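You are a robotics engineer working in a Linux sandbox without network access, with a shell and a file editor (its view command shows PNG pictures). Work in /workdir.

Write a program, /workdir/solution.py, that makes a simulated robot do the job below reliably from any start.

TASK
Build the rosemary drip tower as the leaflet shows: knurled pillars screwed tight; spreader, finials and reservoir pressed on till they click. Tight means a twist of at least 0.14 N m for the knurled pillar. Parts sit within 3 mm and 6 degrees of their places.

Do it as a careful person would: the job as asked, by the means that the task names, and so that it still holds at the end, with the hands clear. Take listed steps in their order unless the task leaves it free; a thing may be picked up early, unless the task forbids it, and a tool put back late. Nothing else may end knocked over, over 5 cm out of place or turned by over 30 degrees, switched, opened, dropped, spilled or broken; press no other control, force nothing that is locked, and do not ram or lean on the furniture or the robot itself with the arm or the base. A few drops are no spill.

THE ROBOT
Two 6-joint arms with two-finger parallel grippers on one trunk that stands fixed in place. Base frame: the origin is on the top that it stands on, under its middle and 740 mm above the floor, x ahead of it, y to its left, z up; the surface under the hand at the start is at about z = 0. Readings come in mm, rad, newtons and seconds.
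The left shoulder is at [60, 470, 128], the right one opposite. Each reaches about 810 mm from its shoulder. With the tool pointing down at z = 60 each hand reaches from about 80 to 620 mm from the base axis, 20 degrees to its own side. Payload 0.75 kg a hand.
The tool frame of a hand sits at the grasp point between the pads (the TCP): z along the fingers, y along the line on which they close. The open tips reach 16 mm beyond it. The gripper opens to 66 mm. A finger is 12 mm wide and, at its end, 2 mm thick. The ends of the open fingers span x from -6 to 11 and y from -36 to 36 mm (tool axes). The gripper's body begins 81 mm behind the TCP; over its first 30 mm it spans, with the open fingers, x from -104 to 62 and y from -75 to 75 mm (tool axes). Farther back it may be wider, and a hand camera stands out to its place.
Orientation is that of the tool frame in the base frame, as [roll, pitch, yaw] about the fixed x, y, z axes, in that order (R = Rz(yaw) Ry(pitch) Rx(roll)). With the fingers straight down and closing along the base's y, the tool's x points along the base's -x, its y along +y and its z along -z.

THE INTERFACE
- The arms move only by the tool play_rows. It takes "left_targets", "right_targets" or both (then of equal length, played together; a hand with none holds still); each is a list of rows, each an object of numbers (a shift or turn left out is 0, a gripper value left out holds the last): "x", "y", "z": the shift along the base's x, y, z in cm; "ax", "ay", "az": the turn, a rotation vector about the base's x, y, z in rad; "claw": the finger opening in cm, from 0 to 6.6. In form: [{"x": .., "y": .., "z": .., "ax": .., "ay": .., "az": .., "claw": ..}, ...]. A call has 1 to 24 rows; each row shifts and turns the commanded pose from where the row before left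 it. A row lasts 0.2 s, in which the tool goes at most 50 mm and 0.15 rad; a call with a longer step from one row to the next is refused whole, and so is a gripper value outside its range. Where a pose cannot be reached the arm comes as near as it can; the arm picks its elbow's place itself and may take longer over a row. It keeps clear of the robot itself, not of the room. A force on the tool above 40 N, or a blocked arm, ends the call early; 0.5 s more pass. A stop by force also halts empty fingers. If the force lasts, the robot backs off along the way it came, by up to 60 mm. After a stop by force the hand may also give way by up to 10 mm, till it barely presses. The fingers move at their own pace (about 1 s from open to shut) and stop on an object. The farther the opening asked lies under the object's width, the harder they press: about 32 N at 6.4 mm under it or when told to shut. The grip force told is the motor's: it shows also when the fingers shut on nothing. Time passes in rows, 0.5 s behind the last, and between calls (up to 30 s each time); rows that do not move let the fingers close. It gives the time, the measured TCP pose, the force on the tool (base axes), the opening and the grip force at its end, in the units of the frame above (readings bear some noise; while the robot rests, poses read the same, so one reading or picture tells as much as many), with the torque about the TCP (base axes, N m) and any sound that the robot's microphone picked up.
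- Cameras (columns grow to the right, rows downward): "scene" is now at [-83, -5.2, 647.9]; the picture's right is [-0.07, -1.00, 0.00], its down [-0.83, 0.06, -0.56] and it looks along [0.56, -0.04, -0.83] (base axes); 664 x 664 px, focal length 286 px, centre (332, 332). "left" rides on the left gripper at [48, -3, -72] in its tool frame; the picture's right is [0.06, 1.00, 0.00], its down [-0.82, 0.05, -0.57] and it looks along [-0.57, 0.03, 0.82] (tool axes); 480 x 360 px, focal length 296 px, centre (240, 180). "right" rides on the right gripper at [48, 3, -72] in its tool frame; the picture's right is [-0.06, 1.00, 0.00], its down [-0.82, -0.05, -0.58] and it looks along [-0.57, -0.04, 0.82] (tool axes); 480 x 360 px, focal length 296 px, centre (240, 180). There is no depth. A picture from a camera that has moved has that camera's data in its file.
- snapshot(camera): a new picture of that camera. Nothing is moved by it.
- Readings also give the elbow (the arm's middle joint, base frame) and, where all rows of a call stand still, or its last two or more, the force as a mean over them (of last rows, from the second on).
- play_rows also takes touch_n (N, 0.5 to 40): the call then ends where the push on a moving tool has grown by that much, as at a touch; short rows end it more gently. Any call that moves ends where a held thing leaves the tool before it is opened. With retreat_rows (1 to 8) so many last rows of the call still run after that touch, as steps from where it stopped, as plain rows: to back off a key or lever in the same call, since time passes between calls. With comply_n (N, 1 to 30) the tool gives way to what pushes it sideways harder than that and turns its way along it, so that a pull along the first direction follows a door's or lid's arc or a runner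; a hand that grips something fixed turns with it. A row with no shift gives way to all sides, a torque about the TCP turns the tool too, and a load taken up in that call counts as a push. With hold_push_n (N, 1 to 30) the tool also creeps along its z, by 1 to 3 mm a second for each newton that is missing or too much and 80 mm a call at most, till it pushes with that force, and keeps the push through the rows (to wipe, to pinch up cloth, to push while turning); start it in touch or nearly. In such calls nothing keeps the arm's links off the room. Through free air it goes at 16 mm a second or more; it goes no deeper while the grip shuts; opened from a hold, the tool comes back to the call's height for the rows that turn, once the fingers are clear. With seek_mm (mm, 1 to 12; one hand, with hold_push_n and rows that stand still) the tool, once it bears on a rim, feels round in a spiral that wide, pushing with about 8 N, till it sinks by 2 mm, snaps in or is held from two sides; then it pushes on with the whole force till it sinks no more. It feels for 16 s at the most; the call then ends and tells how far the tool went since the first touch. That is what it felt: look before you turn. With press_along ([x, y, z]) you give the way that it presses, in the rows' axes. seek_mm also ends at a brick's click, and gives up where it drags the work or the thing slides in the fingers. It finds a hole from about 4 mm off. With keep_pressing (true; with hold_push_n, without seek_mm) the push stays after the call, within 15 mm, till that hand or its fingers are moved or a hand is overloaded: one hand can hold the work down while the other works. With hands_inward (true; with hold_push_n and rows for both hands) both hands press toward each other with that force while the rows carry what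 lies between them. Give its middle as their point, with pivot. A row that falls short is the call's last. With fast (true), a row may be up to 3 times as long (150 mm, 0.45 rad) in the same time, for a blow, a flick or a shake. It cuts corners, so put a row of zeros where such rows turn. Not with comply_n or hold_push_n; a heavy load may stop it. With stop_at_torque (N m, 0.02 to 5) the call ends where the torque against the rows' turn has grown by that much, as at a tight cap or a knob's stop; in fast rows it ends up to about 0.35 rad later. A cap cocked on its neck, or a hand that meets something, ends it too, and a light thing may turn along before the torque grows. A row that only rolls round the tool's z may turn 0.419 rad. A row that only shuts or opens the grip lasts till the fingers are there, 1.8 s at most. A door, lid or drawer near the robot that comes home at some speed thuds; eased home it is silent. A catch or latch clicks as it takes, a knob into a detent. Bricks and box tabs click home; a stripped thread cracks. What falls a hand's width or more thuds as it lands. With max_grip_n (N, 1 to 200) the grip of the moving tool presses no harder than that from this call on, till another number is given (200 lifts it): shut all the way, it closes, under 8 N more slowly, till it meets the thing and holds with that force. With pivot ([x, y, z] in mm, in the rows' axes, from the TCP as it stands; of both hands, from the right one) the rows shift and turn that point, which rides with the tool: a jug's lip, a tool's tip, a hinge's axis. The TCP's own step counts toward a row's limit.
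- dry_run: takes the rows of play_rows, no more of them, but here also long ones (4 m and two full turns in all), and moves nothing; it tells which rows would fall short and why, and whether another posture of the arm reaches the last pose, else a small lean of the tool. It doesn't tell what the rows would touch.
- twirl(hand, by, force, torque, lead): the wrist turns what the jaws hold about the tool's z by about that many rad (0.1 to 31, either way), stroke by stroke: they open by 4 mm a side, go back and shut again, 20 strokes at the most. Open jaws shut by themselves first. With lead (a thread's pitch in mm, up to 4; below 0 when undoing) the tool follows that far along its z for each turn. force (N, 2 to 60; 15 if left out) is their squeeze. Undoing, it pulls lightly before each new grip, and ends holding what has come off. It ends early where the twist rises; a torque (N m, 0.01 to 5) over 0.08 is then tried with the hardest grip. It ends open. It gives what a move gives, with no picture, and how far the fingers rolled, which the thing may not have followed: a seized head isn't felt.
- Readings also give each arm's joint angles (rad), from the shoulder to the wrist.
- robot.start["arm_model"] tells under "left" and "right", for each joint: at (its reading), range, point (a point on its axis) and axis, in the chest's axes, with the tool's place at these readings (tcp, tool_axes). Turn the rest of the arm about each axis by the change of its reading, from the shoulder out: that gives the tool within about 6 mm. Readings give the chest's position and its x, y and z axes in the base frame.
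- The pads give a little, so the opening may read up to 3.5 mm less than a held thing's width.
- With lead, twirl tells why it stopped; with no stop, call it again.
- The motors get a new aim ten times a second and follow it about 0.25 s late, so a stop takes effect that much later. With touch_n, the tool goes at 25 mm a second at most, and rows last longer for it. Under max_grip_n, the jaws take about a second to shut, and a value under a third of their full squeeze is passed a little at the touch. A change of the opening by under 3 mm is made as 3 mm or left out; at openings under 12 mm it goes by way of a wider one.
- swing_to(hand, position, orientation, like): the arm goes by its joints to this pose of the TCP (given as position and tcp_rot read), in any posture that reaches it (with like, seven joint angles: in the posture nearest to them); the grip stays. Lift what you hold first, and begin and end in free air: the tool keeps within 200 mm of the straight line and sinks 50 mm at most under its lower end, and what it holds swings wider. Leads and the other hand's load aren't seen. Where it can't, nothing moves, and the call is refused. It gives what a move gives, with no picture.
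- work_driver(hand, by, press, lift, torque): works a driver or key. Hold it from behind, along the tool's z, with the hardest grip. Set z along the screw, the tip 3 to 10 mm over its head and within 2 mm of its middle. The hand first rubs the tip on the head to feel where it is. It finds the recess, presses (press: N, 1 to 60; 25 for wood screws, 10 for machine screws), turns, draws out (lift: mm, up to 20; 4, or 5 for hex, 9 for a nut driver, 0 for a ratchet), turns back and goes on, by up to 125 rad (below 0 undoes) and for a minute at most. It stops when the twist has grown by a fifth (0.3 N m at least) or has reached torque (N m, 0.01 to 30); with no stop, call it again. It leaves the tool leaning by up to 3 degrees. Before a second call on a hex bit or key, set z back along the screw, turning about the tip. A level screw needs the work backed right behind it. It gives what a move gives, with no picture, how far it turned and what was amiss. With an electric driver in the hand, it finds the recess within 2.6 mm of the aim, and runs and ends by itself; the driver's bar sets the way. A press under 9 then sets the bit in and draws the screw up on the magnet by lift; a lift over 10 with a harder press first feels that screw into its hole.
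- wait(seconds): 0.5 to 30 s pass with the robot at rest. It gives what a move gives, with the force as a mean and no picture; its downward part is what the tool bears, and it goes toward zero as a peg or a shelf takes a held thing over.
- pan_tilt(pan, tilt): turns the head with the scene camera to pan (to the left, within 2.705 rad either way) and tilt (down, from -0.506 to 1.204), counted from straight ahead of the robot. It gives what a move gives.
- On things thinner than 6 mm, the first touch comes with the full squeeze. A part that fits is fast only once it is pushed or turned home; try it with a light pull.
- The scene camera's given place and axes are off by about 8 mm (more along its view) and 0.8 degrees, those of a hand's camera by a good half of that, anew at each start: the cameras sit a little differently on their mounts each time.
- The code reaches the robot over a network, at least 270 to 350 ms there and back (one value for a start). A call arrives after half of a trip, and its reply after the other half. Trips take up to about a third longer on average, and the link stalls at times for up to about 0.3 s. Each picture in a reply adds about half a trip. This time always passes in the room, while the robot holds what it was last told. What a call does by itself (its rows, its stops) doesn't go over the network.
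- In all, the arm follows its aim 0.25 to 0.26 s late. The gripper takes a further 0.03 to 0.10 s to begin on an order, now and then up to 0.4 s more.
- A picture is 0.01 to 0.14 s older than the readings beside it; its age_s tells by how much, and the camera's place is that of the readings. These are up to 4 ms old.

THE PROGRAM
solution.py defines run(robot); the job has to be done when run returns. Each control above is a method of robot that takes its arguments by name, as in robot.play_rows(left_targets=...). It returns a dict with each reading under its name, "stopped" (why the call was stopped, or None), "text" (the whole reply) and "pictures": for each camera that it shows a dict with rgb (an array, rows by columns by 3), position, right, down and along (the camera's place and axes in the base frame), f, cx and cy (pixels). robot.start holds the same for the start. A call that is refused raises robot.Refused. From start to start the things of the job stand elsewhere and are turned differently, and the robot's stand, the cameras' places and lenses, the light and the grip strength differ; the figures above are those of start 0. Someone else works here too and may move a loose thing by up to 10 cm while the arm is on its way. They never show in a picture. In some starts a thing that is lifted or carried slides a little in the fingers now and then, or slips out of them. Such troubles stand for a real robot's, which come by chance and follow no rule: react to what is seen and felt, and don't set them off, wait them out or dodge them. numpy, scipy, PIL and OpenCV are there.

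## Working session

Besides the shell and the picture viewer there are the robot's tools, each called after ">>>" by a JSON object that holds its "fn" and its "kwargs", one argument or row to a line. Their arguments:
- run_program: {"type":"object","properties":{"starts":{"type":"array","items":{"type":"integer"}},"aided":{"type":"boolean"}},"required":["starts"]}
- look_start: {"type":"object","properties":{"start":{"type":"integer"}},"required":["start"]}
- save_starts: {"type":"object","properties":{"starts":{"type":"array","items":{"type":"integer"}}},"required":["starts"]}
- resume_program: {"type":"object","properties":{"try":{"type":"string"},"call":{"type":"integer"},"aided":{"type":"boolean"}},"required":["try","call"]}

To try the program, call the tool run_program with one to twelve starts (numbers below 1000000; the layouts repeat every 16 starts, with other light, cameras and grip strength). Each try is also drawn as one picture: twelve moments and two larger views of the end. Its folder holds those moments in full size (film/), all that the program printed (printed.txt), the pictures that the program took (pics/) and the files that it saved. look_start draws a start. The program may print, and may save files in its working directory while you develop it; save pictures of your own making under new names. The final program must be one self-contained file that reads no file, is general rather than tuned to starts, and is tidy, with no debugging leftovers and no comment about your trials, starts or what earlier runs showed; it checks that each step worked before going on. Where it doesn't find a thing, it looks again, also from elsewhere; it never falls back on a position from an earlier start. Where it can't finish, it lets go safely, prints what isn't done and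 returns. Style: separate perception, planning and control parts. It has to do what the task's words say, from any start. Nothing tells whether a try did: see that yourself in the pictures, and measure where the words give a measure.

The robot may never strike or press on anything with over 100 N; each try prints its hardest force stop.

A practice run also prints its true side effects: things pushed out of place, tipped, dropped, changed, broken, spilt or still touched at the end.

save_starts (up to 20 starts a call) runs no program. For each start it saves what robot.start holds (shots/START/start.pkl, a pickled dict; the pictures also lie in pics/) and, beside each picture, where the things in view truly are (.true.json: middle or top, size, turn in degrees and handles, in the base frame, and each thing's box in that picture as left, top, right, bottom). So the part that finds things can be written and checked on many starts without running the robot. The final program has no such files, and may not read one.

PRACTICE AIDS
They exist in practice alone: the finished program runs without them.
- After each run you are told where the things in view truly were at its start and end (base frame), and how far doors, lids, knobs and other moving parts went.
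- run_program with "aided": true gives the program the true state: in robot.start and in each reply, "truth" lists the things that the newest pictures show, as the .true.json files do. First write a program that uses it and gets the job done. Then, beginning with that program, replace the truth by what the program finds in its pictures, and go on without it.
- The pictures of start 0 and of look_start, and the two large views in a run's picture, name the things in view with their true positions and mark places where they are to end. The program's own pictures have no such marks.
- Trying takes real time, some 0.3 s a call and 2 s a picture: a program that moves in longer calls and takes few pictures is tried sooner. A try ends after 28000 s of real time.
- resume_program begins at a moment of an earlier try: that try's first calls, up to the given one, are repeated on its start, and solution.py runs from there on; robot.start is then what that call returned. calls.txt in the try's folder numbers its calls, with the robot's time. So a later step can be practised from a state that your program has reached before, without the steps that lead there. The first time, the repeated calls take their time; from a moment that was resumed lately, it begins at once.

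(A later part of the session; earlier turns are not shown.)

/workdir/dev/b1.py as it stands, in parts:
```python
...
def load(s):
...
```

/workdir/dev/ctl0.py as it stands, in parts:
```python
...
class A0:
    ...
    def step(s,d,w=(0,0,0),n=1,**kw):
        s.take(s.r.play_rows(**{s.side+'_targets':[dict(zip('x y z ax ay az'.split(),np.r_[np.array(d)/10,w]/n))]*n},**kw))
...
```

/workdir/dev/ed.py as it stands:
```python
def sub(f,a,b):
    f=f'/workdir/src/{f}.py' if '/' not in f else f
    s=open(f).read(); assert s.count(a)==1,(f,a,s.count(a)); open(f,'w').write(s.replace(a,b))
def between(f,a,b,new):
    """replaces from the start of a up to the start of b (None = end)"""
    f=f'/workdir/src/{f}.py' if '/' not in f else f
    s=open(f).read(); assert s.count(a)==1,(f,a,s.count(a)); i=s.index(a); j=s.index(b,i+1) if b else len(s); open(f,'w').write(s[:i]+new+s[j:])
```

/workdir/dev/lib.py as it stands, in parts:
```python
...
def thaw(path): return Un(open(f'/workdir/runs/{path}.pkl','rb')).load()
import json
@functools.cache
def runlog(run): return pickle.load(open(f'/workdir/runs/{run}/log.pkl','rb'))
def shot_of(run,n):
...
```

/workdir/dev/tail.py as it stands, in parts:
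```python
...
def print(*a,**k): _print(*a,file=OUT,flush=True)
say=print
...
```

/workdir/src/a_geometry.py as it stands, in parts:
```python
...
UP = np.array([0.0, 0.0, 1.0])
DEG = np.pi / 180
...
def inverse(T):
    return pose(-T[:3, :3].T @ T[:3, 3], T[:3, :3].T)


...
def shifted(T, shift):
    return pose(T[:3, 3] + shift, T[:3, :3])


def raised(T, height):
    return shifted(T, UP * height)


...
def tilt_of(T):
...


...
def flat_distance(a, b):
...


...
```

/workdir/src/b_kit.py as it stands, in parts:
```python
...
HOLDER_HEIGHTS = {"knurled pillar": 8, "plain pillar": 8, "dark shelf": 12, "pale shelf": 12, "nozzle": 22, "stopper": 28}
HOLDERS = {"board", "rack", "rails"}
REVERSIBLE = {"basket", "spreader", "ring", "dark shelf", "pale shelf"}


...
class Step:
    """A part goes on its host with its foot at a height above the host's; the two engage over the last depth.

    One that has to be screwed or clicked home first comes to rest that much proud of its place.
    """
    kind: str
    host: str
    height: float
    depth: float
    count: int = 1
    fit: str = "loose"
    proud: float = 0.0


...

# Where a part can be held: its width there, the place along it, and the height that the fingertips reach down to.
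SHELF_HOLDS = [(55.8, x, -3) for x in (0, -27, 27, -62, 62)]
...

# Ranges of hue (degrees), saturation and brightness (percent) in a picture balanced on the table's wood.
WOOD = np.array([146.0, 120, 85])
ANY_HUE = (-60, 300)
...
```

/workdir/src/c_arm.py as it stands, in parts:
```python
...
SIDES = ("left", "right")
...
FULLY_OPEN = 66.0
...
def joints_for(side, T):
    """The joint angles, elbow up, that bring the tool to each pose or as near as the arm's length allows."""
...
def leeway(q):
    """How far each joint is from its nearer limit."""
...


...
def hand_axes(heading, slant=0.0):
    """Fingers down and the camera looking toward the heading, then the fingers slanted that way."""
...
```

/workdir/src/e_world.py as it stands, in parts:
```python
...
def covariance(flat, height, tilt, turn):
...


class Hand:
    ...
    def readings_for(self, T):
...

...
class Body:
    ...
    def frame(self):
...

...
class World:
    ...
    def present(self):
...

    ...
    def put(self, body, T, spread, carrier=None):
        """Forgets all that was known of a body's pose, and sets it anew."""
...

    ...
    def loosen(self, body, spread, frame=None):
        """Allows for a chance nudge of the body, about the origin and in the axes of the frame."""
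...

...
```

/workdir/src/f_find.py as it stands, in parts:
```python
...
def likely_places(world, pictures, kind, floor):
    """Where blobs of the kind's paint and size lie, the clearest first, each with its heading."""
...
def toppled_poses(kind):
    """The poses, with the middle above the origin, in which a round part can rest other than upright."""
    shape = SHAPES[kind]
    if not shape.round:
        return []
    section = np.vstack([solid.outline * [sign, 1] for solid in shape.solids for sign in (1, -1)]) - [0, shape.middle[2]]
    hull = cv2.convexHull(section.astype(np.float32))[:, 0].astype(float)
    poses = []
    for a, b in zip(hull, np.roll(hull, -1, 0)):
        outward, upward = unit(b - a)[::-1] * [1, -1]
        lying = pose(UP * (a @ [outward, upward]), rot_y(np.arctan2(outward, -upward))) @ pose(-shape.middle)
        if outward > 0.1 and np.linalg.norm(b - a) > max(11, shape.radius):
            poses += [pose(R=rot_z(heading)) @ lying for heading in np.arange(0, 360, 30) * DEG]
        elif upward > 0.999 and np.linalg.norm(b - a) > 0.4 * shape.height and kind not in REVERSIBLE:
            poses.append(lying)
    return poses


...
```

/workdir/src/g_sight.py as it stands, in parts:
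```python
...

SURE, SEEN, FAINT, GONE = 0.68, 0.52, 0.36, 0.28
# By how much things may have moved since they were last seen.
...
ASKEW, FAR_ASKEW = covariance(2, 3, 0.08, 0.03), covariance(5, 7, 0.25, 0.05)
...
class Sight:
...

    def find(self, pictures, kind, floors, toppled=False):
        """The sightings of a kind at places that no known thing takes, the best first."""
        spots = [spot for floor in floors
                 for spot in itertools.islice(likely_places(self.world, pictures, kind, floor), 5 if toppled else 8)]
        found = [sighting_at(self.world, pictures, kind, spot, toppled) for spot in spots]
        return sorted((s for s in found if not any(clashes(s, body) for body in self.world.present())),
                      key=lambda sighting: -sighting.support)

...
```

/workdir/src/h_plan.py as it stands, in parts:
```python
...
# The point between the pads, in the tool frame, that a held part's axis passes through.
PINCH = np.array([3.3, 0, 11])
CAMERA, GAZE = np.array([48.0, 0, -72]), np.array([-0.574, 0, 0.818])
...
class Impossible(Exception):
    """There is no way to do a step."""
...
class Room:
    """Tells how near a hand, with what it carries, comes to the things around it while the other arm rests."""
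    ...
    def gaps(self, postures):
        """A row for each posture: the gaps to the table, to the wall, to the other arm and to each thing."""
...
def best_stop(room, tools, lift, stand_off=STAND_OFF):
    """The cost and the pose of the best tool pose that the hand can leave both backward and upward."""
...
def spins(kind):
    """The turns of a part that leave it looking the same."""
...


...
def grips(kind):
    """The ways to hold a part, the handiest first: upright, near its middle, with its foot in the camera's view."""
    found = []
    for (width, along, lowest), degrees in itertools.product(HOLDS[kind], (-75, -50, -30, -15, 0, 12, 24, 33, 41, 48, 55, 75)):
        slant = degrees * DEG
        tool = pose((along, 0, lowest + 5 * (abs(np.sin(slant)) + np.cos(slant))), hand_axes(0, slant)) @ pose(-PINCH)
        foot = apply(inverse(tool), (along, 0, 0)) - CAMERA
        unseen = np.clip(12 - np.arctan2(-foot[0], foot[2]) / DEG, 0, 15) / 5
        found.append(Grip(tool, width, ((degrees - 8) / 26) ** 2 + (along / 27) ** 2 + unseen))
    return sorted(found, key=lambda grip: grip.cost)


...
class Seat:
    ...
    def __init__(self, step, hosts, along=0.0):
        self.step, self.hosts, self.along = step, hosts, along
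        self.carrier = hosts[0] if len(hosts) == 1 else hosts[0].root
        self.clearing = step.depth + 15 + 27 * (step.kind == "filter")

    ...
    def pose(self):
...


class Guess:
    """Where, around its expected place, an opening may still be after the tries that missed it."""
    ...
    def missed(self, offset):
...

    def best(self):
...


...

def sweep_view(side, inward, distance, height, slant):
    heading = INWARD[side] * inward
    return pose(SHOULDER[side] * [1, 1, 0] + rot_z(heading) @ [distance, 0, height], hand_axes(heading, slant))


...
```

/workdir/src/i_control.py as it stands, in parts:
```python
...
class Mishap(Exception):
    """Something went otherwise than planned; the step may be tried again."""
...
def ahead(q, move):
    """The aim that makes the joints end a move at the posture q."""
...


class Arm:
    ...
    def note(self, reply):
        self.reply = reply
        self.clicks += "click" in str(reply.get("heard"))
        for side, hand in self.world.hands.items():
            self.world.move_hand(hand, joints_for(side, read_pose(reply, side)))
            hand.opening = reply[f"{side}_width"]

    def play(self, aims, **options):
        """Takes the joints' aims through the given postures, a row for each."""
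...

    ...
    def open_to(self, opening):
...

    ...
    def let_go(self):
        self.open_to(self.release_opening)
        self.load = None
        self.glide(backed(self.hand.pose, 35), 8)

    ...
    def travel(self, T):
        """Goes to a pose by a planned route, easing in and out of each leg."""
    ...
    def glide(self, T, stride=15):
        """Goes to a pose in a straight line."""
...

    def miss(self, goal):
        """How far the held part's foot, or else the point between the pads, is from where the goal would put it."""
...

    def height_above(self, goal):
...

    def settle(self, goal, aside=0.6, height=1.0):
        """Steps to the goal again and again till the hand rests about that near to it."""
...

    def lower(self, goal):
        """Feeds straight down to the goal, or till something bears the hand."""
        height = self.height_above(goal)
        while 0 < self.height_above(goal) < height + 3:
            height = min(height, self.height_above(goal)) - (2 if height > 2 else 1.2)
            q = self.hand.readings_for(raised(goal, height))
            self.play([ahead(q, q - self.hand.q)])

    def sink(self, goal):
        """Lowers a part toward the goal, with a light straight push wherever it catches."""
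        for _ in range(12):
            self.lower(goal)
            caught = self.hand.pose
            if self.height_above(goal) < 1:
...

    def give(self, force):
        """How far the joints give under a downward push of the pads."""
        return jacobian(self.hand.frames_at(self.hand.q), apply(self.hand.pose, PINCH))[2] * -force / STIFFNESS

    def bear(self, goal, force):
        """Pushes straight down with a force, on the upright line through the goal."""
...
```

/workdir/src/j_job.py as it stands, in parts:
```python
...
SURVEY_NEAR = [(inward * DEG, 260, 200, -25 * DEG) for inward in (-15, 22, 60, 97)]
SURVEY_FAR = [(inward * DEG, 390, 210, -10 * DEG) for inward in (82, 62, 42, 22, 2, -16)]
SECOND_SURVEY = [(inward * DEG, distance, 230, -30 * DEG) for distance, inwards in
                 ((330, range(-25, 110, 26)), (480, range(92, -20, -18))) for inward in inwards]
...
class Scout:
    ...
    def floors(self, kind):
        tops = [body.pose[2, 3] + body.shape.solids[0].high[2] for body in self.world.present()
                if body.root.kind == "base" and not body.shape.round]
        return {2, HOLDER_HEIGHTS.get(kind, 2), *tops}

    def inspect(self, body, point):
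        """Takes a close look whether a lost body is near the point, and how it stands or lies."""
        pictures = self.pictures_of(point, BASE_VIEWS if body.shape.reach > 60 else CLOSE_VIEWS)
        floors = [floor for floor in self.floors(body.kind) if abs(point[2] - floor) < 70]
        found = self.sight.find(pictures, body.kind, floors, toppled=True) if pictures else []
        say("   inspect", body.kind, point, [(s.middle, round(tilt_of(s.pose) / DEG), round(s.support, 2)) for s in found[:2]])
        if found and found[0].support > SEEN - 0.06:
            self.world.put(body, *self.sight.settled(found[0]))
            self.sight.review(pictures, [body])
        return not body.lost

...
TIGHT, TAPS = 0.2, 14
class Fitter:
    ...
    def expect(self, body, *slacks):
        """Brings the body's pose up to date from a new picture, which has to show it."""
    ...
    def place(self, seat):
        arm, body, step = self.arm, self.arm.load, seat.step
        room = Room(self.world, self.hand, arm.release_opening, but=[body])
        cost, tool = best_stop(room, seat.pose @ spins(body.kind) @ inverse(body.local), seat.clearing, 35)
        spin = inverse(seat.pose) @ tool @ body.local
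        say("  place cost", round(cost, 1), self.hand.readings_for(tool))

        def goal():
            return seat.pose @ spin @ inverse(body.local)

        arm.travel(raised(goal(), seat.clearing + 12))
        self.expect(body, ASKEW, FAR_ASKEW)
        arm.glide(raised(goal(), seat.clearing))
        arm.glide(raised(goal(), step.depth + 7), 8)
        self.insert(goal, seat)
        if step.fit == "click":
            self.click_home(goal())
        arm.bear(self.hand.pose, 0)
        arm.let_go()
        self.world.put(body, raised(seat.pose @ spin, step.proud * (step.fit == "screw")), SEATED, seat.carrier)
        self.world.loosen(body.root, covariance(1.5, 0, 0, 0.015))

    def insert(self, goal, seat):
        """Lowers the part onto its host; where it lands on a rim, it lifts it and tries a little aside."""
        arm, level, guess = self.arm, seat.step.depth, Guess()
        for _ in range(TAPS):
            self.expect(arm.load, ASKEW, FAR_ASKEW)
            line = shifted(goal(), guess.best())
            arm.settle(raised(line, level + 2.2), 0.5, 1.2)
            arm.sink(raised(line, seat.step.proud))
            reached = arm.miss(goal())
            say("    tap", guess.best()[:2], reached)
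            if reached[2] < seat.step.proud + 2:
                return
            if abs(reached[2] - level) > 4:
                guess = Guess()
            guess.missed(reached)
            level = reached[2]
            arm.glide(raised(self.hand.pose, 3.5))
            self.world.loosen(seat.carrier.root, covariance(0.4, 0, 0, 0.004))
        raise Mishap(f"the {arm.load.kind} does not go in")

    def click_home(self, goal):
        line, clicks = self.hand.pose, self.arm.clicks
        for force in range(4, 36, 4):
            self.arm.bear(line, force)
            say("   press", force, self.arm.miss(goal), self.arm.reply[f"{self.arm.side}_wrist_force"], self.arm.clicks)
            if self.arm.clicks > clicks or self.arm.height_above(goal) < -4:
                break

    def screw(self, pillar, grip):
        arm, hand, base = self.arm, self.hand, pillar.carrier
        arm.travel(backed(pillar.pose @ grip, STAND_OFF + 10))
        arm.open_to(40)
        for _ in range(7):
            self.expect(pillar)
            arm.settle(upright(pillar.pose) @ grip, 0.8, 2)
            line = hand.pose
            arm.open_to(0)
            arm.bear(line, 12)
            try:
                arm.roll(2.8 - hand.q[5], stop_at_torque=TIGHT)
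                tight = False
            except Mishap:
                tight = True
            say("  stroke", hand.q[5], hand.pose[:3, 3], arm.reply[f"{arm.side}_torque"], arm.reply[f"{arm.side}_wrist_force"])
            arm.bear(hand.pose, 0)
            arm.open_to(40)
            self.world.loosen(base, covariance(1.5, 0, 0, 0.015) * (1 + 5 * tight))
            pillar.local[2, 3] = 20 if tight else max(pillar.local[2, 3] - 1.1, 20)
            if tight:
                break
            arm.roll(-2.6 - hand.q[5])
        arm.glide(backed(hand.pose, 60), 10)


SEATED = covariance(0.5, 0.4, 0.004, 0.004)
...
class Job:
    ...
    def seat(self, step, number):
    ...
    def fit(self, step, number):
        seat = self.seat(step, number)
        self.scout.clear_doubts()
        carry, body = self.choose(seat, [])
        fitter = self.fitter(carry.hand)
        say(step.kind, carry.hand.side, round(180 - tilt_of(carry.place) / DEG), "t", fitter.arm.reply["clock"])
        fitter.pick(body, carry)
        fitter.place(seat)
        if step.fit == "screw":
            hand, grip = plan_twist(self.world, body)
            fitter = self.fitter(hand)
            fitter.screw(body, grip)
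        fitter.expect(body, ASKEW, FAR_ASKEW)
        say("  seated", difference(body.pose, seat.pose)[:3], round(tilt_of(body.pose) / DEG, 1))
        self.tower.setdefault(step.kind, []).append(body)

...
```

```bash
cd /workdir; cut -c1-130 runs/017_start0/out.txt | grep -v "^  File\|^    [a-z~]*[.~(]\|look" ; head -20 runs/017_start4/out.txt | cut -c1-200
```

```text
A view is left out: there is no room for the camera.
A view is left out: there is no room for the camera.
A view is left out: there is no room for the camera.
A view is left out: there is no room for the camera.
   inspect filter [ 275.7 -186.9   35.2] [(array([ 275.7, -186.1,   35.4]), 0, np.float64(0.64)), (array([ 275.6, -186.3,   36.1])
== saucer 0 call 65 cpu 13
saucer right 12 t 113.8
  width 56.1 57.8 [1.2 0.  0.1]
  place cost 6.6 [ 1.2  0.4  1.7  0.   0.9 -0.1]
      caught [0.3 0.8 2.7] [-0.6 -1.5  0.3]
    tap [0. 0.] [-0.2  0.8 -0.6]
  seated [0.5 0.6 0. ] 0.0
== beaker 0 call 100 cpu 15
beaker right 12 t 161.3
  width 47.3 49.2 [ 0.2 -0.6 -1.1]
  place cost 0.0 [ 1.2  0.4  1.6  0.   1.  -0.2]
    tap [0. 0.] [-0.1  0.1 -0.3]
  seated [ 0.2 -0.1 -0.4] 0.1
== knurled pillar 0 call 132 cpu 16
knurled pillar left 24 t 52.0
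  width 24.1 24 [ 0.1  1.1 -0. ]
  place cost 0.0 [-1.3  0.6  1.1  0.1  1.   0.1]
      caught [-0.1 -0.5 12. ] [-1.7  3.4  2.2]
    tap [0. 0.] [-1.1  2.3  3.9]
  stroke 2.7947909545654586 [ 243.2 -103.6  103.2] [-0.17, 0.08, 0.03] [1.5, 3.6, 14.1]
  stroke 2.7875775607009663 [ 243.2 -103.9  102.2] [-0.12, 0.15, 0.03] [5.0, 8.2, 14.0]
  stroke 2.7920766270748105 [ 243.  -103.3  104.3] [-0.17, -0.11, 0.09] [2.2, 5.1, 13.4]
   ! 209 [('stopped', 'stopped in row 21 (right hand): the torque grew by the amount asked; the commanded pose is now the measured
  stroke 0.18979747405759242 [ 239.9 -106.2  102. ] [0.24, -0.09, -0.16] [-1.4, -3.2, -0.1]
  seated [ 0.2  0.3 -0.1] 0.0
== knurled pillar 1 call 213 cpu 18
knurled pillar left 0 t 255.5
  width 24.1 24 [-0.2 -0.4 -0.5]
  place cost 0.0 [-1.2  0.5  1.3  0.1  1.4 -0.1]
      caught [-0.3 -0.7  8.5] [-0.6  0.8  3.4]
    tap [0. 0.] [-0.3  0.6  4.1]
  stroke 2.7891403217532935 [240.6  32.6 103.8] [0.15, -0.24, 0.05] [0.4, 1.2, 8.2]
  stroke 2.7850027281837884 [239.8  32.5 104.8] [-0.22, -0.1, 0.04] [7.3, 21.9, 14.0]
  stroke 2.7875679230902213 [239.6  33.4 101.8] [0.09, -0.01, 0.03] [1.9, 5.1, 11.0]
   ! 298 [('stopped', 'stopped in row 24 (right hand): the torque grew by the amount asked; the commanded pose is now the measured
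  stroke 0.6404850131340536 [237.3  30.6 100.4] [-0.23, 0.16, -0.23] [4.3, 13.1, 5.4]
  seated [ 0.   0.1 -0.1] 0.1
== dark shelf 0 call 302 cpu 19
dark shelf right 12 t 555.9
  width 54.7 55.8 [-0.3 -0.4 -0. ]
  place cost 0.0 [ 1.1  0.3  1.5  0.1  1.1 -0.5]
    tap [0. 0.] [-0.1 -0.2 -0.4]
  seated [ 0.5  0.4 -0.1] 0.0
== chamber 0 call 347 cpu 20
chamber right 12 t 613.6
  width 50.0 52.2 [-0.2 -0.2 -3.3]
  place cost 3.7 [ 1.1  0.3  1.5  0.1  1.2 -0.5]
    tap [0. 0.] [-0.7 -0.2 -0.1]
  seated [ 0.1  0.1 -0.3] 0.0
== filter 0 call 387 cpu 22
filter right 12 t 668.0
  width 7.1 8 [ 1.  -0.1 -0.7]
  place cost 3.0 [ 1.2  0.3  1.4  0.   1.2 -0.1]
      caught [-0.4  0.9  1.5] [-0.   1.3  1.5]
    tap [0. 0.] [-0.   1.3  1.5]
  seated [-0. -0.  0.] 0.1
== basket 0 call 427 cpu 23
basket left 12 t 433.6
  width 40.8 42.8 [0.2 0.3 0.9]
  place cost 5.6 [-1.2  0.5  1.   0.   1.4  0.1]
      caught [-0.1 -0.9 31.4] [-1.1  0.9 26.3]
      caught [-0.6  0.2 16.9] [-0.8  1.2 15.8]
      caught [-0.1 -0.7 15.5] [-0.5  0.4 12.1]
      caught [-0.3 -0.5 11.5] [-1.1  1.9  7.6]
      caught [-0.8  0.3  6.8] [-1.2  1.   5.1]
      caught [-0.1 -0.5  4.6] [-0.8  1.1  2.3]
      caught [ 0.2 -0.7  2. ] [-0.5  0.1  1.8]
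    tap [0. 0.] [-0.5  0.1  1.8]
  seated [-0.   0.4  0.6] 0.3
== spreader 0 call 486 cpu 24
spreader left 12 t 798.0
  width 33.3 35.8 [ 0.3 -0.2 -1.2]
  place cost 6.9 [-1.2  0.5  1.  -0.   1.4  0.4]
    tap [0. 0.] [-0.  -0.3  3.6]
   press 4 [-0.2  0.1  2. ] [3.2, -7.9, 7.5] 0
   press 8 [-0.6  0.5  1.6] [5.3, -12.5, 16.3] 0
   press 12 [-0.9  2.   1.5] [5.9, -14.3, 21.1] 0
   press 16 [-1.   2.5  1.3] [0.9, -1.6, 18.8] 0
   ! 509 [('heard', 'snap')]
   press 20 [-1.   2.4  0.8] [4.0, -11.5, 27.4] 0
   press 24 [-1.   2.5  0.4] [-0.2, -3.6, 27.1] 0
   press 28 [-1.2  2.6 -0.3] [-0.5, -0.9, 29.2] 0
   ! 512 [('stopped', 'stopped in row 2 (left hand): the force on the tool passed its limit at 42 N (the readings are from after t
Traceback (most recent call last):
<run_path>.Mishap: stopped in row 2 (left hand): the force on the tool passed its limit at 42 N (the readings are from after the s

A view is left out: there is no room for the camera.
A view is left out: there is no room for the camera.
A view is left out: there is no room for the camera.
A view is left out: there is no room for the camera.
   inspect knurled pillar [429.  270.6  55.5] [(array([426. , 273.7,  62.8]), 0, np.float64(0.63)), (array([425.9, 273.9,  63.4]), 0, np.float64(0.63))]
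   inspect knurled pillar [426.3 343.9  62.9] [(array([426.2, 343.9,  63.1]), 0, np.float64(0.63)), (array([426.2, 343.8,  63.5]), 0, np.float64(0.63))]
   inspect nozzle [ 437.5 -191.1   45.7] [(array([ 437.3, -191.2,   46.4]), 0, np.float64(0.75)), (array([ 437.4, -191.2,   46.3]), 0, np.float64(0.75))]
   inspect basket [513.  379.6  18.5] [(array([512.7, 379.6,  18.5]), 0, np.float64(0.62)), (array([512.6, 379.6,  19. ]), 0, np.float64(0.62))]
   inspect saucer [ 229.4 -188.5    6.7] [(array([ 229.4, -188.3,    7.2]), 180, np.float64(0.81)), (array([ 229.4, -188.3,    7.2]), 180, np.float64(0.81))]
   inspect filter [ 539.  -352.5   35.2] [(array([ 538.2, -352.5,   36.5]), 0, np.float64(0.64)), (array([ 538.4, -352.4,   35.7]), 0, np.float64(0.64))]
== saucer 0 call 105 cpu 46
Traceback (most recent call last):
  File "solution.py", line 2015, in run
    job.build()
    ~~~~~~~~~^^
  File "solution.py", line 1946, in build
    self.fit(step, number)
    ~~~~~~~~^^^^^^^^^^^^^^
  File "solution.py", line 2007, in fit
    return _fit(s,step,number)
```

```bash
cd /workdir && cut -c1-150 runs/017_start2/out.txt | grep -v "^  File\|^    [a-z~]*[.~(]\|look\|caught\|width\|stroke\|seated"
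```

```text
A view is left out: there is no room for the camera.
A view is left out: there is no room for the camera.
A view is left out: there is no room for the camera.
A view is left out: there is no room for the camera.
   inspect dark shelf [ 339.2 -137.8   16. ] [(array([ 339.2, -138. ,   16.2]), 0, np.float64(0.75)), (array([ 339.2, -138. ,   16.2]), 0, np.float64(
   inspect knurled pillar [370.3 196.7  63.1] [(array([370.2, 196.9,  63.5]), 0, np.float64(0.67)), (array([370.3, 196.8,  63.2]), 0, np.float64(0.67)
A view is left out: there is no room for the camera.
A view is left out: there is no room for the camera.
   inspect spreader [121.9 -42.1   5. ] [(array([122. , -42.3,   5.3]), 0, np.float64(0.65)), (array([122.9, -43.1,   7. ]), 0, np.float64(0.63))]
== saucer 0 call 79 cpu 28
saucer right 12 t 146.3
  place cost 6.2 [ 1.2  0.2  1.9  0.1  0.8 -0.1]
    tap [0. 0.] [-1.  -0.9 -0. ]
== beaker 0 call 112 cpu 29
beaker right 12 t 184.1
  place cost 0.0 [ 1.2  0.2  1.9  0.1  0.8 -0.1]
    tap [0. 0.] [-0.4 -0.3 -0.4]
== knurled pillar 0 call 143 cpu 30
knurled pillar left 24 t 139.9
  place cost 1.6 [-1.3  0.9  0.7 -0.   1.2 -0. ]
    tap [0. 0.] [-1.5  1.8  3.7]
   ! 225 [('stopped', 'stopped in row 24 (right hand): the torque grew by the amount asked; the commanded pose is now the measured one')]
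== knurled pillar 1 call 229 cpu 32
knurled pillar left 0 t 271.0
  place cost 0.0 [-1.3  0.6  1.1 -0.   1.4  0.1]
    tap [0. 0.] [-0.2  0.8  3.7]
   ! 314 [('stopped', 'stopped in row 24 (right hand): the torque grew by the amount asked; the commanded pose is now the measured one')]
== dark shelf 0 call 318 cpu 34
dark shelf right 0 t 551.6
  place cost 0.0 [ 1.2  0.2  1.6  0.   1.3 -0.4]
    tap [0. 0.] [ 0.4  0.4 21.9]
    tap [-0.5 -0.2] [ 0.2  0.3 21.8]
    tap [-0.5 -0.8] [-0.   0.4 21.8]
    tap [-0.5 -1. ] [ 0.1  0.3 21.7]
    tap [-0.5 -1.2] [-0.9 -2.  -0.1]
== chamber 0 call 416 cpu 36
chamber right 0 t 656.1
  place cost 2.4 [ 1.2  0.2  1.6  0.   1.3 -0.4]
    tap [0. 0.] [ 0.1  0.1 21.8]
    tap [-0.2 -0.2] [-0.3  0.5 21.5]
    tap [ 0.2 -1. ] [ 0.4 -0.1 21.4]
    tap [-0.5 -1.2] [-0.1 -0.7 18.2]
    tap [1.2 1. ] [ 1.2  3.7 19.6]
    tap [-1.8 -0.2] [-0.9 -0.1  1.7]
== filter 0 call 522 cpu 39
filter right 12 t 770.9
  place cost 3.3 [ 1.2  0.1  1.7  0.1  1.1 -0.1]
    tap [0. 0.] [ 0.8 -0.2  1.8]
== basket 0 call 567 cpu 40
basket left 24 t 435.4
  place cost 5.2 [-1.3  0.5  1.1 -0.   1.1  0. ]
    tap [0. 0.] [-0.2 -0.5 38.3]
    tap [0.2 0.5] [-0.   2.  27.7]
    tap [ 0.  -0.2] [ 0.1 -0.4 22.7]
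    tap [0.  0.5] [-0.4 -0.1 21.8]
    tap [0.5 0.8] [ 0.4 -0.5 15. ]
    tap [-0.2  0.5] [-0.1 -1.5  4.1]
    tap [0.  0.2] [-0.3  0.3  0.9]
== spreader 0 call 713 cpu 42
spreader right 0 t 832.7
  place cost 4.7 [ 1.2  0.2  1.5  0.   1.5 -0.4]
    tap [0. 0.] [0.2 0.4 3.1]
   press 4 [0.1 0.4 1.5] [-1.1, -3.1, 5.3] 0
   press 8 [0.3 0.7 0.6] [-0.1, -1.8, 12.1] 0
   press 12 [0.2 1.  0.4] [1.1, 0.0, 19.3] 0
   press 16 [ 0.1  0.9 -2. ] [2.8, 5.1, 21.6] 0
   press 20 [ 0.1  0.9 -3.8] [2.7, 8.3, 29.6] 0
   press 24 [ 0.2  1.1 -3.9] [2.2, 3.2, 34.6] 0
   ! 749 [('stopped', 'stopped in row 2 (right hand): the force on the tool passed its limit at 40 N (the readings are from after the stop); the comma
Traceback (most recent call last):
<run_path>.Mishap: stopped in row 2 (right hand): the force on the tool passed its limit at 40 N (the readings are from after the stop); the commanded
```

```bash
cd /workdir && sed -n '/== dark shelf/,$p' runs/017_start2/out.txt | cut -c1-130 | grep "look\|tap\|==\|caught" | head -90; python3 - <<'EOF'
exec(open('/workdir/dev/lib.py').read())
for r in ('017_start0','017_start2'):
    L=runlog(r)[1][-1]; print([(t['name'],t['centre'],t['foot_top_z'],t['tilt']) for t in L['truth'] if t['centre'][2]>70])
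EOF
```

```text
== dark shelf 0 call 318 cpu 34
    look 321 0.77/0.71 err [ 1.1  0.8 -0.1] tilt 0/0 z 12.0 bas42 pal79 pla87 pla90
    look 323 0.77/0.71 err [ 1.1  0.8 -0.1] tilt 0/0 z 12.0 bas34 pal88 fin92
    look 330 0.79/0.66 err [ 1.3  0.6 -0.1] tilt 0/0 z 43.0 bas33 pal85
    look 332 0.84/0.66 err [0.4 0.5 0.3] tilt 0/0 z 157.0 bas77 pal80 knu36 bea93 pla80
    look 335 0.87/0.66 err [ 0.8  0.  -0. ] tilt 0/0 z 137.0 bas70 knu35 bea96 pla80 spr61
      caught [ 0.3  0.3 22. ] [ 0.4  0.4 21.9]
    tap [0. 0.] [ 0.4  0.4 21.9]
    look 345 0.83/0.66 err [ 0.5 -0.3 -0.1] tilt 0/1 z 131.0 bas64 knu38 bea94 pla82 spr58
      caught [ 0.7  0.4 21.9] [ 0.7  0.5 21.8]
    tap [-0.5 -0.2] [ 0.2  0.3 21.8]
    look 355 0.78/0.66 err [0.6 0.2 0.1] tilt 0/0 z 132.0 bas73 knu36 bea87 pla82 spr56
      caught [ 0.4  1.  21.9] [ 0.5  1.2 21.8]
    tap [-0.5 -0.8] [-0.   0.4 21.8]
    look 367 0.79/0.66 err [1.  0.3 0.4] tilt 0/0 z 133.0 bas74 knu40 bea94 pla81 spr61
      caught [ 0.7  1.3 21.9] [ 0.6  1.3 21.7]
    tap [-0.5 -1. ] [ 0.1  0.3 21.7]
    look 380 0.81/0.66 err [ 0.7 -0.3 -0.4] tilt 0/0 z 132.0 bas83 knu39 bea96 pla82 spr64
      caught [ 0.3  0.4 23.3] [ 0.1 -0.5 21.1]
      caught [ 0.2 -0.5 14.7] [-0.3 -1.  13. ]
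      caught [-0.7 -0.2 11. ] [-1.1 -0.8  9.3]
      caught [ 0.3 -0.3  9.4] [-0.4 -1.9  6.7]
      caught [ 0.1 -0.6  7.8] [-0.6 -2.   5.6]
      caught [-0.2  0.   1.3] [-0.4 -0.7 -0.1]
    tap [-0.5 -1.2] [-0.9 -2.  -0.1]
    look 416 0.83/0.66 err [1.  0.1 0.4] tilt 0/0 z 108.0 bas75 knu42 bea97 pla80 spr62
== chamber 0 call 416 cpu 36
    look 419 0.76/1.00 err [2.2 0.5 0. ] tilt 0/0 z 0.0 pal68 sto17
    look 421 0.73/1.00 err [2.3 0.5 0. ] tilt 0/0 z 0.0 pal60
    look 428 0.72/0.80 err [ 1.5  0.4 -0.1] tilt 2/2 z 30.0 pal66
    look 430 0.66/0.80 err [ 1.2  0.4 -0.2] tilt 0/0 z 144.0 dar82 bas62 pal88 pla79
    look 433 0.66/0.80 err [ 1.2  0.7 -0.3] tilt 0/0 z 124.0 dar74 bas62 pal82 pla82
      caught [ 0.2 -0.1 31.2] [-0.6 -1.3 27.8]
      caught [-0.3 -0.3 23.3] [-0.3 -0.4 22. ]
      caught [-0.1 -0.4 22. ] [ 0.1  0.1 21.8]
    tap [0. 0.] [ 0.1  0.1 21.8]
    look 453 0.71/0.80 err [ 0.6  0.5 -0.9] tilt 0/0 z 110.0 dar64 bas55 pla82
      caught [-0.2  0.3 21.7] [-0.1  0.8 21.5]
    tap [-0.2 -0.2] [-0.3  0.5 21.5]
    look 466 0.73/0.79 err [ 0.5 -0.4 -0.2] tilt 0/0 z 107.0 dar71 bas49 pla88
      caught [-0.1  0.7 21.6] [ 0.1  0.9 21.4]
    tap [ 0.2 -1. ] [ 0.4 -0.1 21.4]
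    look 477 0.71/0.79 err [ 0.6 -0.5 -0.8] tilt 0/0 z 108.0 dar68 bas64 pla85
      caught [ 0.2  0.2 18.3] [ 0.4  0.6 18.2]
    tap [-0.5 -1.2] [-0.1 -0.7 18.2]
    look 488 0.72/0.79 err [ 0.7 -0.5 -0.8] tilt 0/1 z 104.0 dar74 bas45 knu76 pla83
      caught [-0.4  1.  20.9] [-0.2  2.5 19.7]
      caught [-0.4  1.8 19.8] [-0.1  2.7 19.6]
    tap [1.2 1. ] [ 1.2  3.7 19.6]
    look 500 0.56/0.77 err [ 0.5  0.2 -0.6] tilt 4/6 z 102.0 dar61 bas48 pla80
      caught [ 0.7  0.9 16.1] [ 0.6  0.  12.4]
      caught [ 0.5 -0.2  2.5] [0.8 0.1 1.7]
    tap [-1.8 -0.2] [-0.9 -0.1  1.7]
    look 522 0.75/0.84 err [ 0.4 -1.3 -0.2] tilt 0/0 z 84.0 dar75 bas54 knu67 pla83
== filter 0 call 522 cpu 39
    look 525 0.61/1.00 err [ 2.1 -1.3  0. ] tilt 0/0 z 0.0 
    look 527 0.61/1.00 err [ 2.1 -1.2  0.1] tilt 0/0 z 0.0 
    look 532 0.71/0.85 err [ 2.2 -1.2  1. ] tilt 1/1 z 33.0 
    look 534 0.62/0.87 err [ 0.8 -0.3  1.4] tilt 1/1 z 170.0 dar76 bas68 pal82 cha76 knu66
    look 537 0.47/0.87 err [ 0.5 -0.4  0.9] tilt 1/1 z 122.0 dar79 bas75 pal84 cha75
      caught [ 0.2  0.6 22.8] [-0.5 -2.1 19.2]
      caught [ 0.1 -0.4  6.3] [-0.8 -3.   3.2]
      caught [0.1 0.  3.3] [-0.  -0.9  1.9]
      caught [ 0.7 -0.4  1.9] [ 0.8 -0.2  1.8]
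    tap [0. 0.] [ 0.8 -0.2  1.8]
    look 567 0.38/0.60 err [-0.5 -2.1 -0.7] tilt 0/0 z 97.0 dar80 bas78 pal83 cha78
== basket 0 call 567 cpu 40
    look 571 0.73/0.85 err [-0.3  0.8 -0.6] tilt 0/0 z 0.0 
    look 573 0.69/0.92 err [-0.3  0.8 -0.6] tilt 0/0 z 0.0 
    look 578 0.67/0.84 err [ 0.7  0.6 -0.1] tilt 1/0 z 34.0 
    look 580 0.71/0.84 err [ 0.4 -1.3 -0.1] tilt 0/1 z 194.0 dar46 cha83 pal88 lid70
    look 583 0.71/0.84 err [ 0.4 -0.6  0.1] tilt 0/1 z 171.0 dar86 cha85 pal87 lid68
      caught [ 0.2 -0.8 44.2] [-1.   1.7 41.2]
      caught [-0.3 -0.9 41. ] [-0.6  0.8 38.8]
      caught [-0.  -1.8 38.9] [-0.2 -0.5 38.3]
    tap [0. 0.] [-0.2 -0.5 38.3]
    look 602 0.74/0.78 err [-0.4 -1.  -0.3] tilt 4/5 z 159.0 dar82 cha69 pal87 lid65
      caught [-0.1 -0.6 38.6] [-0.6  1.8 36.1]
      caught [ 0.3  0.1 35.4] [-0.7  1.7 34. ]
      caught [ 0.3 -0.4 34. ] [-0.4  0.9 32.6]
      caught [-0.6  2.4 32.7] [-1.5  5.3 31.5]
      caught [-0.1  1.4 32.4] [-0.9  2.7 30.9]
      caught [-0.1  1.2 31.1] [-0.8  3.3 30. ]
      caught [ 0.3  0.4 29.3] [-0.5  1.9 28.5]
      caught [ 0.3  0.3 28. ] [-0.3  1.5 27.7]
    tap [0.2 0.5] [-0.   2.  27.7]
    look 636 0.71/0.86 err [-0.7 -0.1  0.3] tilt 5/4 z 148.0 dar77 cha74 pal87 lid70
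      caught [ 0.2 -0.5 28.1] [ 0.3  1.6 25.2]
      caught [ 0.3  0.6 25.1] [-0.2  1.6 22.9]
      caught [-0.2  0.3 23.3] [ 0.1 -0.2 22.7]
[('dark shelf', [237.0, -35.0, 112.0], [108.0, 116.0], 0), ('herb chamber', [238.0, -35.0, 115.0], [84.0, 146.0], 0), ('stem filter', [238.0, -34.0, 132.0], [97.0, 167.0], 0), ('rosemary basket', [237.0, -33.0, 139.0], [120.0, 157.0], 0), ('knurled pillar', [238.0, -104.0, 75.0], [20.0, 130.0], 0)]
[('dark shelf', [217.0, -90.0, 112.0], [108.0, 116.0], 0), ('herb chamber', [217.0, -90.0, 115.0], [84.0, 146.0], 0), ('stem filter', [218.0, -91.0, 132.0], [97.0, 167.0], 1), ('rosemary basket', [218.0, -90.0, 139.0], [120.0, 157.0], 0), ('knurled pillar', [215.0, -157.0, 75.0], [20.0, 130.0], 0)]
```

View /workdir/runs/017_start2/film.png

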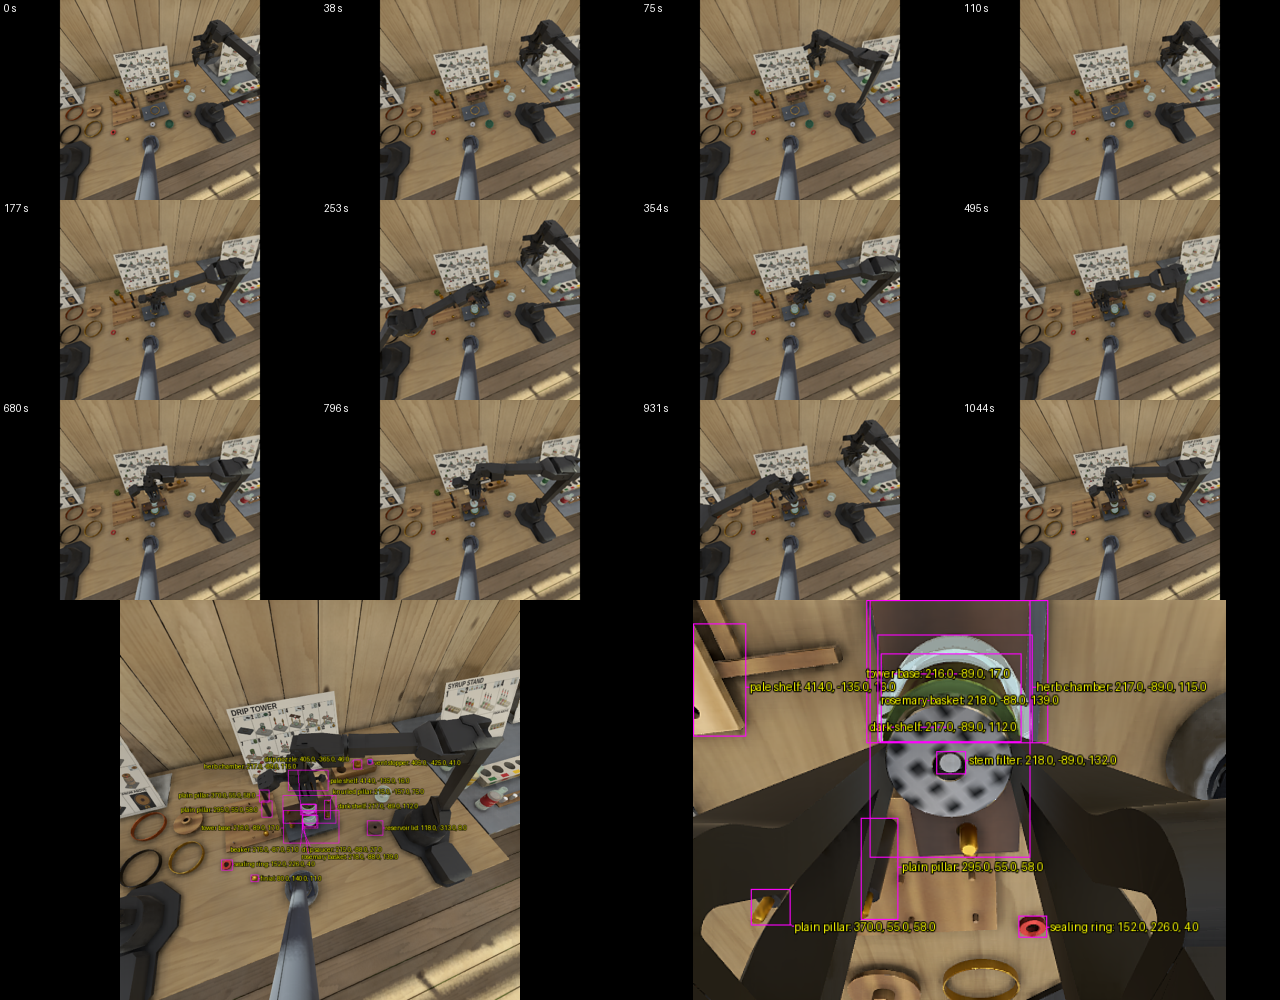

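```bash
cd /workdir
cd dev && python3 - <<'EOF'
from ed import *
between('b_kit','    """A part goes on its host','# Where a part can be held','''    """A part goes on its host with its foot at a height above the host's.

    The two fit closely over the last depth of the way, and loosely over the lead-in before that.
    """
    kind: str
    host: str
    height: float
    depth: float
    lead_in: float = 0.0
    count: int = 1
    fit: str = "loose"


STEPS = (
    Step("saucer", "base", 20, 4.5),
    Step("beaker", "saucer", 4.8, 8.6),
    Step("knurled pillar", "base", 24, 9.5, count=2, fit="screw"),
    Step("dark shelf", "knurled pillar", 88.3, 22),
    Step("chamber", "dark shelf", -24.4, 22, lead_in=11),
    Step("filter", "chamber", 13.3, 23, lead_in=27),
    Step("basket", "filter", 23, 47),
    Step("spreader", "filter", 60, 10, fit="click"),
    Step("plain pillar", "knurled pillar", 96.3, 14, count=2),
    Step("pale shelf", "plain pillar", 82, 18),
    Step("finial", "plain pillar", 90, 10, count=2, fit="click"),
    Step("nozzle", "pale shelf", -10, 12, lead_in=6),
    Step("ring", "nozzle", 28, 19.5),
    Step("reservoir", "nozzle", 36, 11.5, fit="click"),
    Step("lid", "reservoir", 48, 7),
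    Step("stopper", "lid", 3.3, 12),
)
THREAD_LENGTH, THREAD_PITCH = 4.0, 1.3

''')
sub('b_kit','''
# Ranges of hue''','''# Where a part can be pressed from above: the fingers' opening, and the height at which their tips come to rest.
PRESSES = {"spreader": (18, 10), "finial": (8, 20.8), "reservoir": (38, 47)}

# Ranges of hue''')
between('i_control','    def lower(self','    def give(self','''    def lower(self, goal):
        """Feeds straight down to the goal, or till something bears the hand; gives its miss when it last sank."""
        lowest, stalls = self.miss(goal), 0
        trace = []  # dev
        while lowest[2] > 0 and stalls < 4:
            q, give = self.hand.readings_for(raised(goal, max(lowest[2] - 2, -1))), self.give(0.8 * stalls)
            self.play([ahead(q, q + give - self.hand.q) + give])
            trace.append("%.1f,%.1f,%.1f" % tuple(self.miss(goal)))  # dev
            lowest, stalls = (self.miss(goal), 0) if self.height_above(goal) < lowest[2] - 0.6 else (lowest, stalls + 1)
        say("      lower", *trace)
        return lowest

''')
sub('i_control','"click" in str(reply.get("heard"))','any(sound in str(reply.get("heard")) for sound in ("click", "snap"))')
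sub('h_plan','step.depth + 15 + 27 * (step.kind == "filter")','step.depth + step.lead_in + 15')
sub('h_plan','''        slant = degrees * DEG
        tool = pose((along, 0, lowest + 5 * (abs(np.sin(slant)) + np.cos(slant))), hand_axes(0, slant)) @ pose(-PINCH)
''','''        tool = reaching_down(along, lowest, degrees * DEG)
''')
sub('h_plan','''@functools.cache
def grips(''','''def reaching_down(along, lowest, slant):
    """The tool's pose, in a part's frame, in which the fingertips reach down to the given height."""
    return pose((along, 0, lowest + 5 * (abs(np.sin(slant)) + np.cos(slant))), hand_axes(0, slant)) @ pose(-PINCH)


@functools.cache
def grips(''')
sub('h_plan','def sweep_view(','''def plan_press(world, body):
    """The hand that best sets its fingertips on a part, and its pose then in the part's frame."""
    opening, height = PRESSES[body.kind]
    options = []
    for hand, degrees in itertools.product(world.hands.values(), range(0, 41, 8)):
        tips = pose(UP * height, hand_axes(0, degrees * DEG)) @ pose(-FINGERTIPS)
        cost, tool = best_stop(Room(world, hand, opening, but=[body, body.carrier]), body.pose @ spins(body.kind) @ tips, 22, 22)
        options.append((cost + (degrees / 14) ** 2, hand, inverse(body.pose) @ tool))
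    cost, hand, tool = min(options, key=lambda option: option[0])
    if cost == np.inf:
        raise Impossible(f"no hand can press on the {body.kind}")
    return hand, tool


def sweep_view(''')
sub('h_plan','PINCH = np.array([3.3, 0, 11])','PINCH, FINGERTIPS = np.array([3.3, 0, 11]), np.array([3.3, 0, 16])')
sub('f_find','''        elif upward > 0.999 and np.linalg.norm(b - a) > 0.4 * shape.height and kind not in REVERSIBLE:
            poses.append(lying)
''','')
sub('f_find','can rest other than upright','can rest on its side')
sub('b_kit','REVERSIBLE = {"basket", "spreader", "ring", "dark shelf", "pale shelf"}\n','')
sub('g_sight','= 0.68, 0.52','= 0.6, 0.52')
between('g_sight','    def find(self','        found = [sighting_at','''    def find(self, pictures, kind, floors, toppled=False, near=None):
        """The sightings of a kind at places that no known thing takes, the best first."""
        spots = []
        for floor in floors:
            places = (T for T in likely_places(self.world, pictures, kind, floor)
                      if near is None or flat_distance(T[:3, 3], near) < 45)
            spots += [T for T in itertools.islice(places, 5 if toppled else 8)
                      if not any(np.linalg.norm((T - spot)[:3, 3]) < 9 for spot in spots)]
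''')
j='j_job'
sub(j,'floors, toppled=True) if pictures','floors, True, point) if pictures')
sub(j,'[(s.middle, round(tilt_of(s.pose) / DEG), round(s.support, 2)) for s in found[:2]]','*[f"{s.middle} {tilt_of(s.pose) / DEG:.0f} {s.support:.2f}" for s in found[:2]]')
sub(j,'return {2, HOLDER_HEIGHTS.get(kind, 2), *tops}','return list(dict.fromkeys([HOLDER_HEIGHTS.get(kind, 2), 2, *tops]))')
between(j,'        if step.fit == "click":\n            self.click_home','    def screw(','''        arm.let_go()
        self.world.put(body, seat.pose @ spin, SEATED, seat.carrier)
        self.world.loosen(body.root, covariance(1.5, 0, 0, 0.015))

    def insert(self, goal, seat):
        """Lowers the part onto its host; where it lands on a rim, it lifts it and tries a little aside."""
        arm, level, guess = self.arm, seat.step.depth - 1, Guess(np.zeros(3))
        for _ in range(TAPS):
            self.expect(arm.load, ASKEW, FAR_ASKEW)
            line = shifted(goal(), guess.best())
            arm.settle(raised(line, level + 3.5), 0.5, 1.0)
            reached = guess.best() + arm.lower(line)
            say("    tap", guess.best()[:2], reached)
            if reached[2] < 2:
                return
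            if reached[2] < level - 2:
                guess = Guess(guess.best())
            guess.missed(reached)
            level = reached[2]
            arm.glide(raised(self.hand.pose, 4))
            self.world.loosen(seat.carrier.root, covariance(0.4, 0, 0, 0.004))
        raise Mishap(f"the {arm.load.kind} does not go in")

    def press(self, body, tool):
        """Sets the fingertips on a seated part and pushes ever harder till it clicks."""
        arm, clicks = self.arm, self.arm.clicks
        arm.travel(raised(body.pose @ tool, 22))
        self.expect(body)
        arm.open_to(PRESSES[body.kind][0])
        arm.settle(raised(body.pose @ tool, 10))
        reached = arm.lower(raised(body.pose @ tool, -5))
        touching = self.hand.pose
        for force in range(6, 34, 3):
            arm.bear(touching, force)
            say("   press", force, arm.miss(body.pose @ tool), arm.reply[f"{arm.side}_wrist_force"], self.hand.opening)
            if arm.clicks > clicks or np.linalg.norm(arm.miss(touching)) > 7:
                break
        arm.bear(touching, 0)
        arm.glide(raised(touching, 22), 8)
        arm.open_to(FULLY_OPEN)

''')
sub('i_control','''        self.open_to(self.release_opening)
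''','''        self.play([self.hand.q])
        self.open_to(self.release_opening)
''')
sub(j,'''        fitter.expect(body, ASKEW, FAR_ASKEW)
        say("  seated"''','''        if step.fit == "click":
            hand, tool = plan_press(self.world, body)
            fitter = self.fitter(hand)
            say("  press with", hand.side, round(180 - tilt_of(tool) / DEG))
            fitter.press(body, tool)
        fitter.expect(body, ASKEW, FAR_ASKEW)
        say("  seated"''')
EOF
python3 - <<'EOF'
exec(open('/workdir/dev/lib.py').read())
J=thaw('017_start0/ck486'); W=J.world
for side in SIDES:
    R=Room(W,W.hands[side],66); K=['table','wall','arm']+[b.kind for b in W.present()]
    for v in SURVEY_NEAR+SURVEY_FAR+SECOND_SURVEY:
        T=sweep_view(side,*v); q=joints_for(side,T); g=R.gaps(q[None])[0]
        if g.min()<25 or leeway(q).min()<.1: print(side,round(v[0]/DEG),v[1],K[g.argmin()],g.min().round(),q)
EOF
```

```text
left 97 260 pole 25.0 [-1.69 -0.04  1.77  0.    1.84 -0.  ]
left 82 390 pole 20.0 [-1.43  0.22  1.35  0.    1.74  0.  ]
left -25 330 table 40.0 [ 0.44  0.24  1.33  0.    2.09 -0.  ]
left 1 330 table 40.0 [-0.02  0.24  1.33  0.    2.09  0.  ]
left 27 330 table 40.0 [-0.47  0.24  1.33  0.    2.09  0.  ]
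left 53 330 table 40.0 [-0.93  0.24  1.33  0.    2.09 -0.  ]
left 79 330 table 40.0 [-1.38  0.24  1.33  0.    2.09  0.  ]
left 105 330 pole -15.0 [-1.83  0.24  1.33 -0.    2.09 -0.  ]
left 92 480 pole -46.0 [-1.61  0.93  0.2  -0.    2.54 -0.  ]
left 74 480 table 40.0 [-1.29  0.93  0.2   0.    2.54  0.  ]
left 56 480 table 40.0 [-0.98  0.93  0.2  -0.    2.54 -0.  ]
left 38 480 table 40.0 [-0.66  0.93  0.2  -0.    2.54  0.  ]
left 20 480 table 40.0 [-0.35  0.93  0.2  -0.    2.54  0.  ]
left 2 480 wall 30.0 [-0.03  0.93  0.2   0.    2.54  0.  ]
left -16 480 table 40.0 [0.28 0.93 0.2  0.   2.54 0.  ]
right 97 260 pole 21.0 [ 1.69 -0.04  1.77 -0.    1.84  0.  ]
right 82 390 pole 16.0 [ 1.43  0.22  1.35 -0.    1.74 -0.  ]
right -25 330 table 40.0 [-0.44  0.24  1.33 -0.    2.09  0.  ]
right 1 330 table 40.0 [ 0.02  0.24  1.33 -0.    2.09 -0.  ]
right 27 330 table 40.0 [ 0.47  0.24  1.33 -0.    2.09 -0.  ]
right 53 330 table 40.0 [ 0.93  0.24  1.33 -0.    2.09  0.  ]
right 79 330 table 40.0 [ 1.38  0.24  1.33 -0.    2.09 -0.  ]
right 105 330 pole -11.0 [1.83 0.24 1.33 0.   2.09 0.  ]
right 92 480 pole -48.0 [1.61 0.93 0.2  0.   2.54 0.  ]
right 74 480 filter 38.0 [ 1.29  0.93  0.2  -0.    2.54 -0.  ]
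right 56 480 table 40.0 [0.98 0.93 0.2  0.   2.54 0.  ]
right 38 480 table 40.0 [ 0.66  0.93  0.2   0.    2.54 -0.  ]
right 20 480 table 40.0 [ 0.35  0.93  0.2   0.    2.54 -0.  ]
right 2 480 wall 37.0 [ 0.03  0.93  0.2  -0.    2.54 -0.  ]
right -16 480 table 40.0 [-0.28  0.93  0.2  -0.    2.54 -0.  ]
```

```bash
cd /workdir && python3 - <<'EOF'
exec(open('/workdir/dev/lib.py').read())
LOG,_=runlog('017_start0')
for n,name,kw,o in LOG:
    if 203<=n<=213: print(n,name,len(kw.get('right_targets',[])),o.get('right_torque'),o.get('right_width'),o.get('right_grasp_force'),o.get('right_joint angles',[0])[-1],[(t['name'][:4],t['yaw']) for t in o.get('truth',[]) if t['name'] in('tower base','knurled pillar')])
EOF
cat > solution.py <<'EOF'
def run(robot):
    def roll(a,n=1):
        o=robot.play_rows(right_targets=[{'az':-a/n}]*n)
        print(o['right_joint angles'][-1],o['right_torque'][2],o['right_wrist_force'],o.get('heard'),[(t['name'][:4],t['yaw']) for t in o.get('truth',[]) if t['name'] in('tower base','knurled pillar')])
    roll(2.3,20)
    for k in range(16): roll(.06)
EOF
```

```text
203 play_rows 1 [-0.23, 0.21, 0.0] 40.1 0.1 -2.609 []
204 play_rows 1 [0.05, 0.12, -0.02] 40.1 0.2 -2.599 []
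205 play_rows 1 [0.23, -0.22, 0.01] 40.1 0.0 -2.602 []
206 play_rows 1 [-0.29, 0.11, 0.0] 40.1 0.0 -2.602 []
207 play_rows 1 [0.3, -0.13, 0.01] 23.5 32.2 -2.601 []
208 play_rows 2 [-0.26, -0.03, 0.04] 23.5 32.3 -2.606 []
209 play_rows 24 [0.24, -0.09, -0.16] 23.8 31.6 0.19 []
210 play_rows 2 [0.08, -0.04, -0.16] 23.5 32.1 0.188 []
211 play_rows 1 [0.08, 0.02, -0.04] 39.4 0.1 0.169 []
212 play_rows 6 [0.29, -0.03, -0.05] 39.4 0.0 0.155 []
213 snapshot 0 None None None 0 [('towe', 91.0), ('knur', -138.0)]
```

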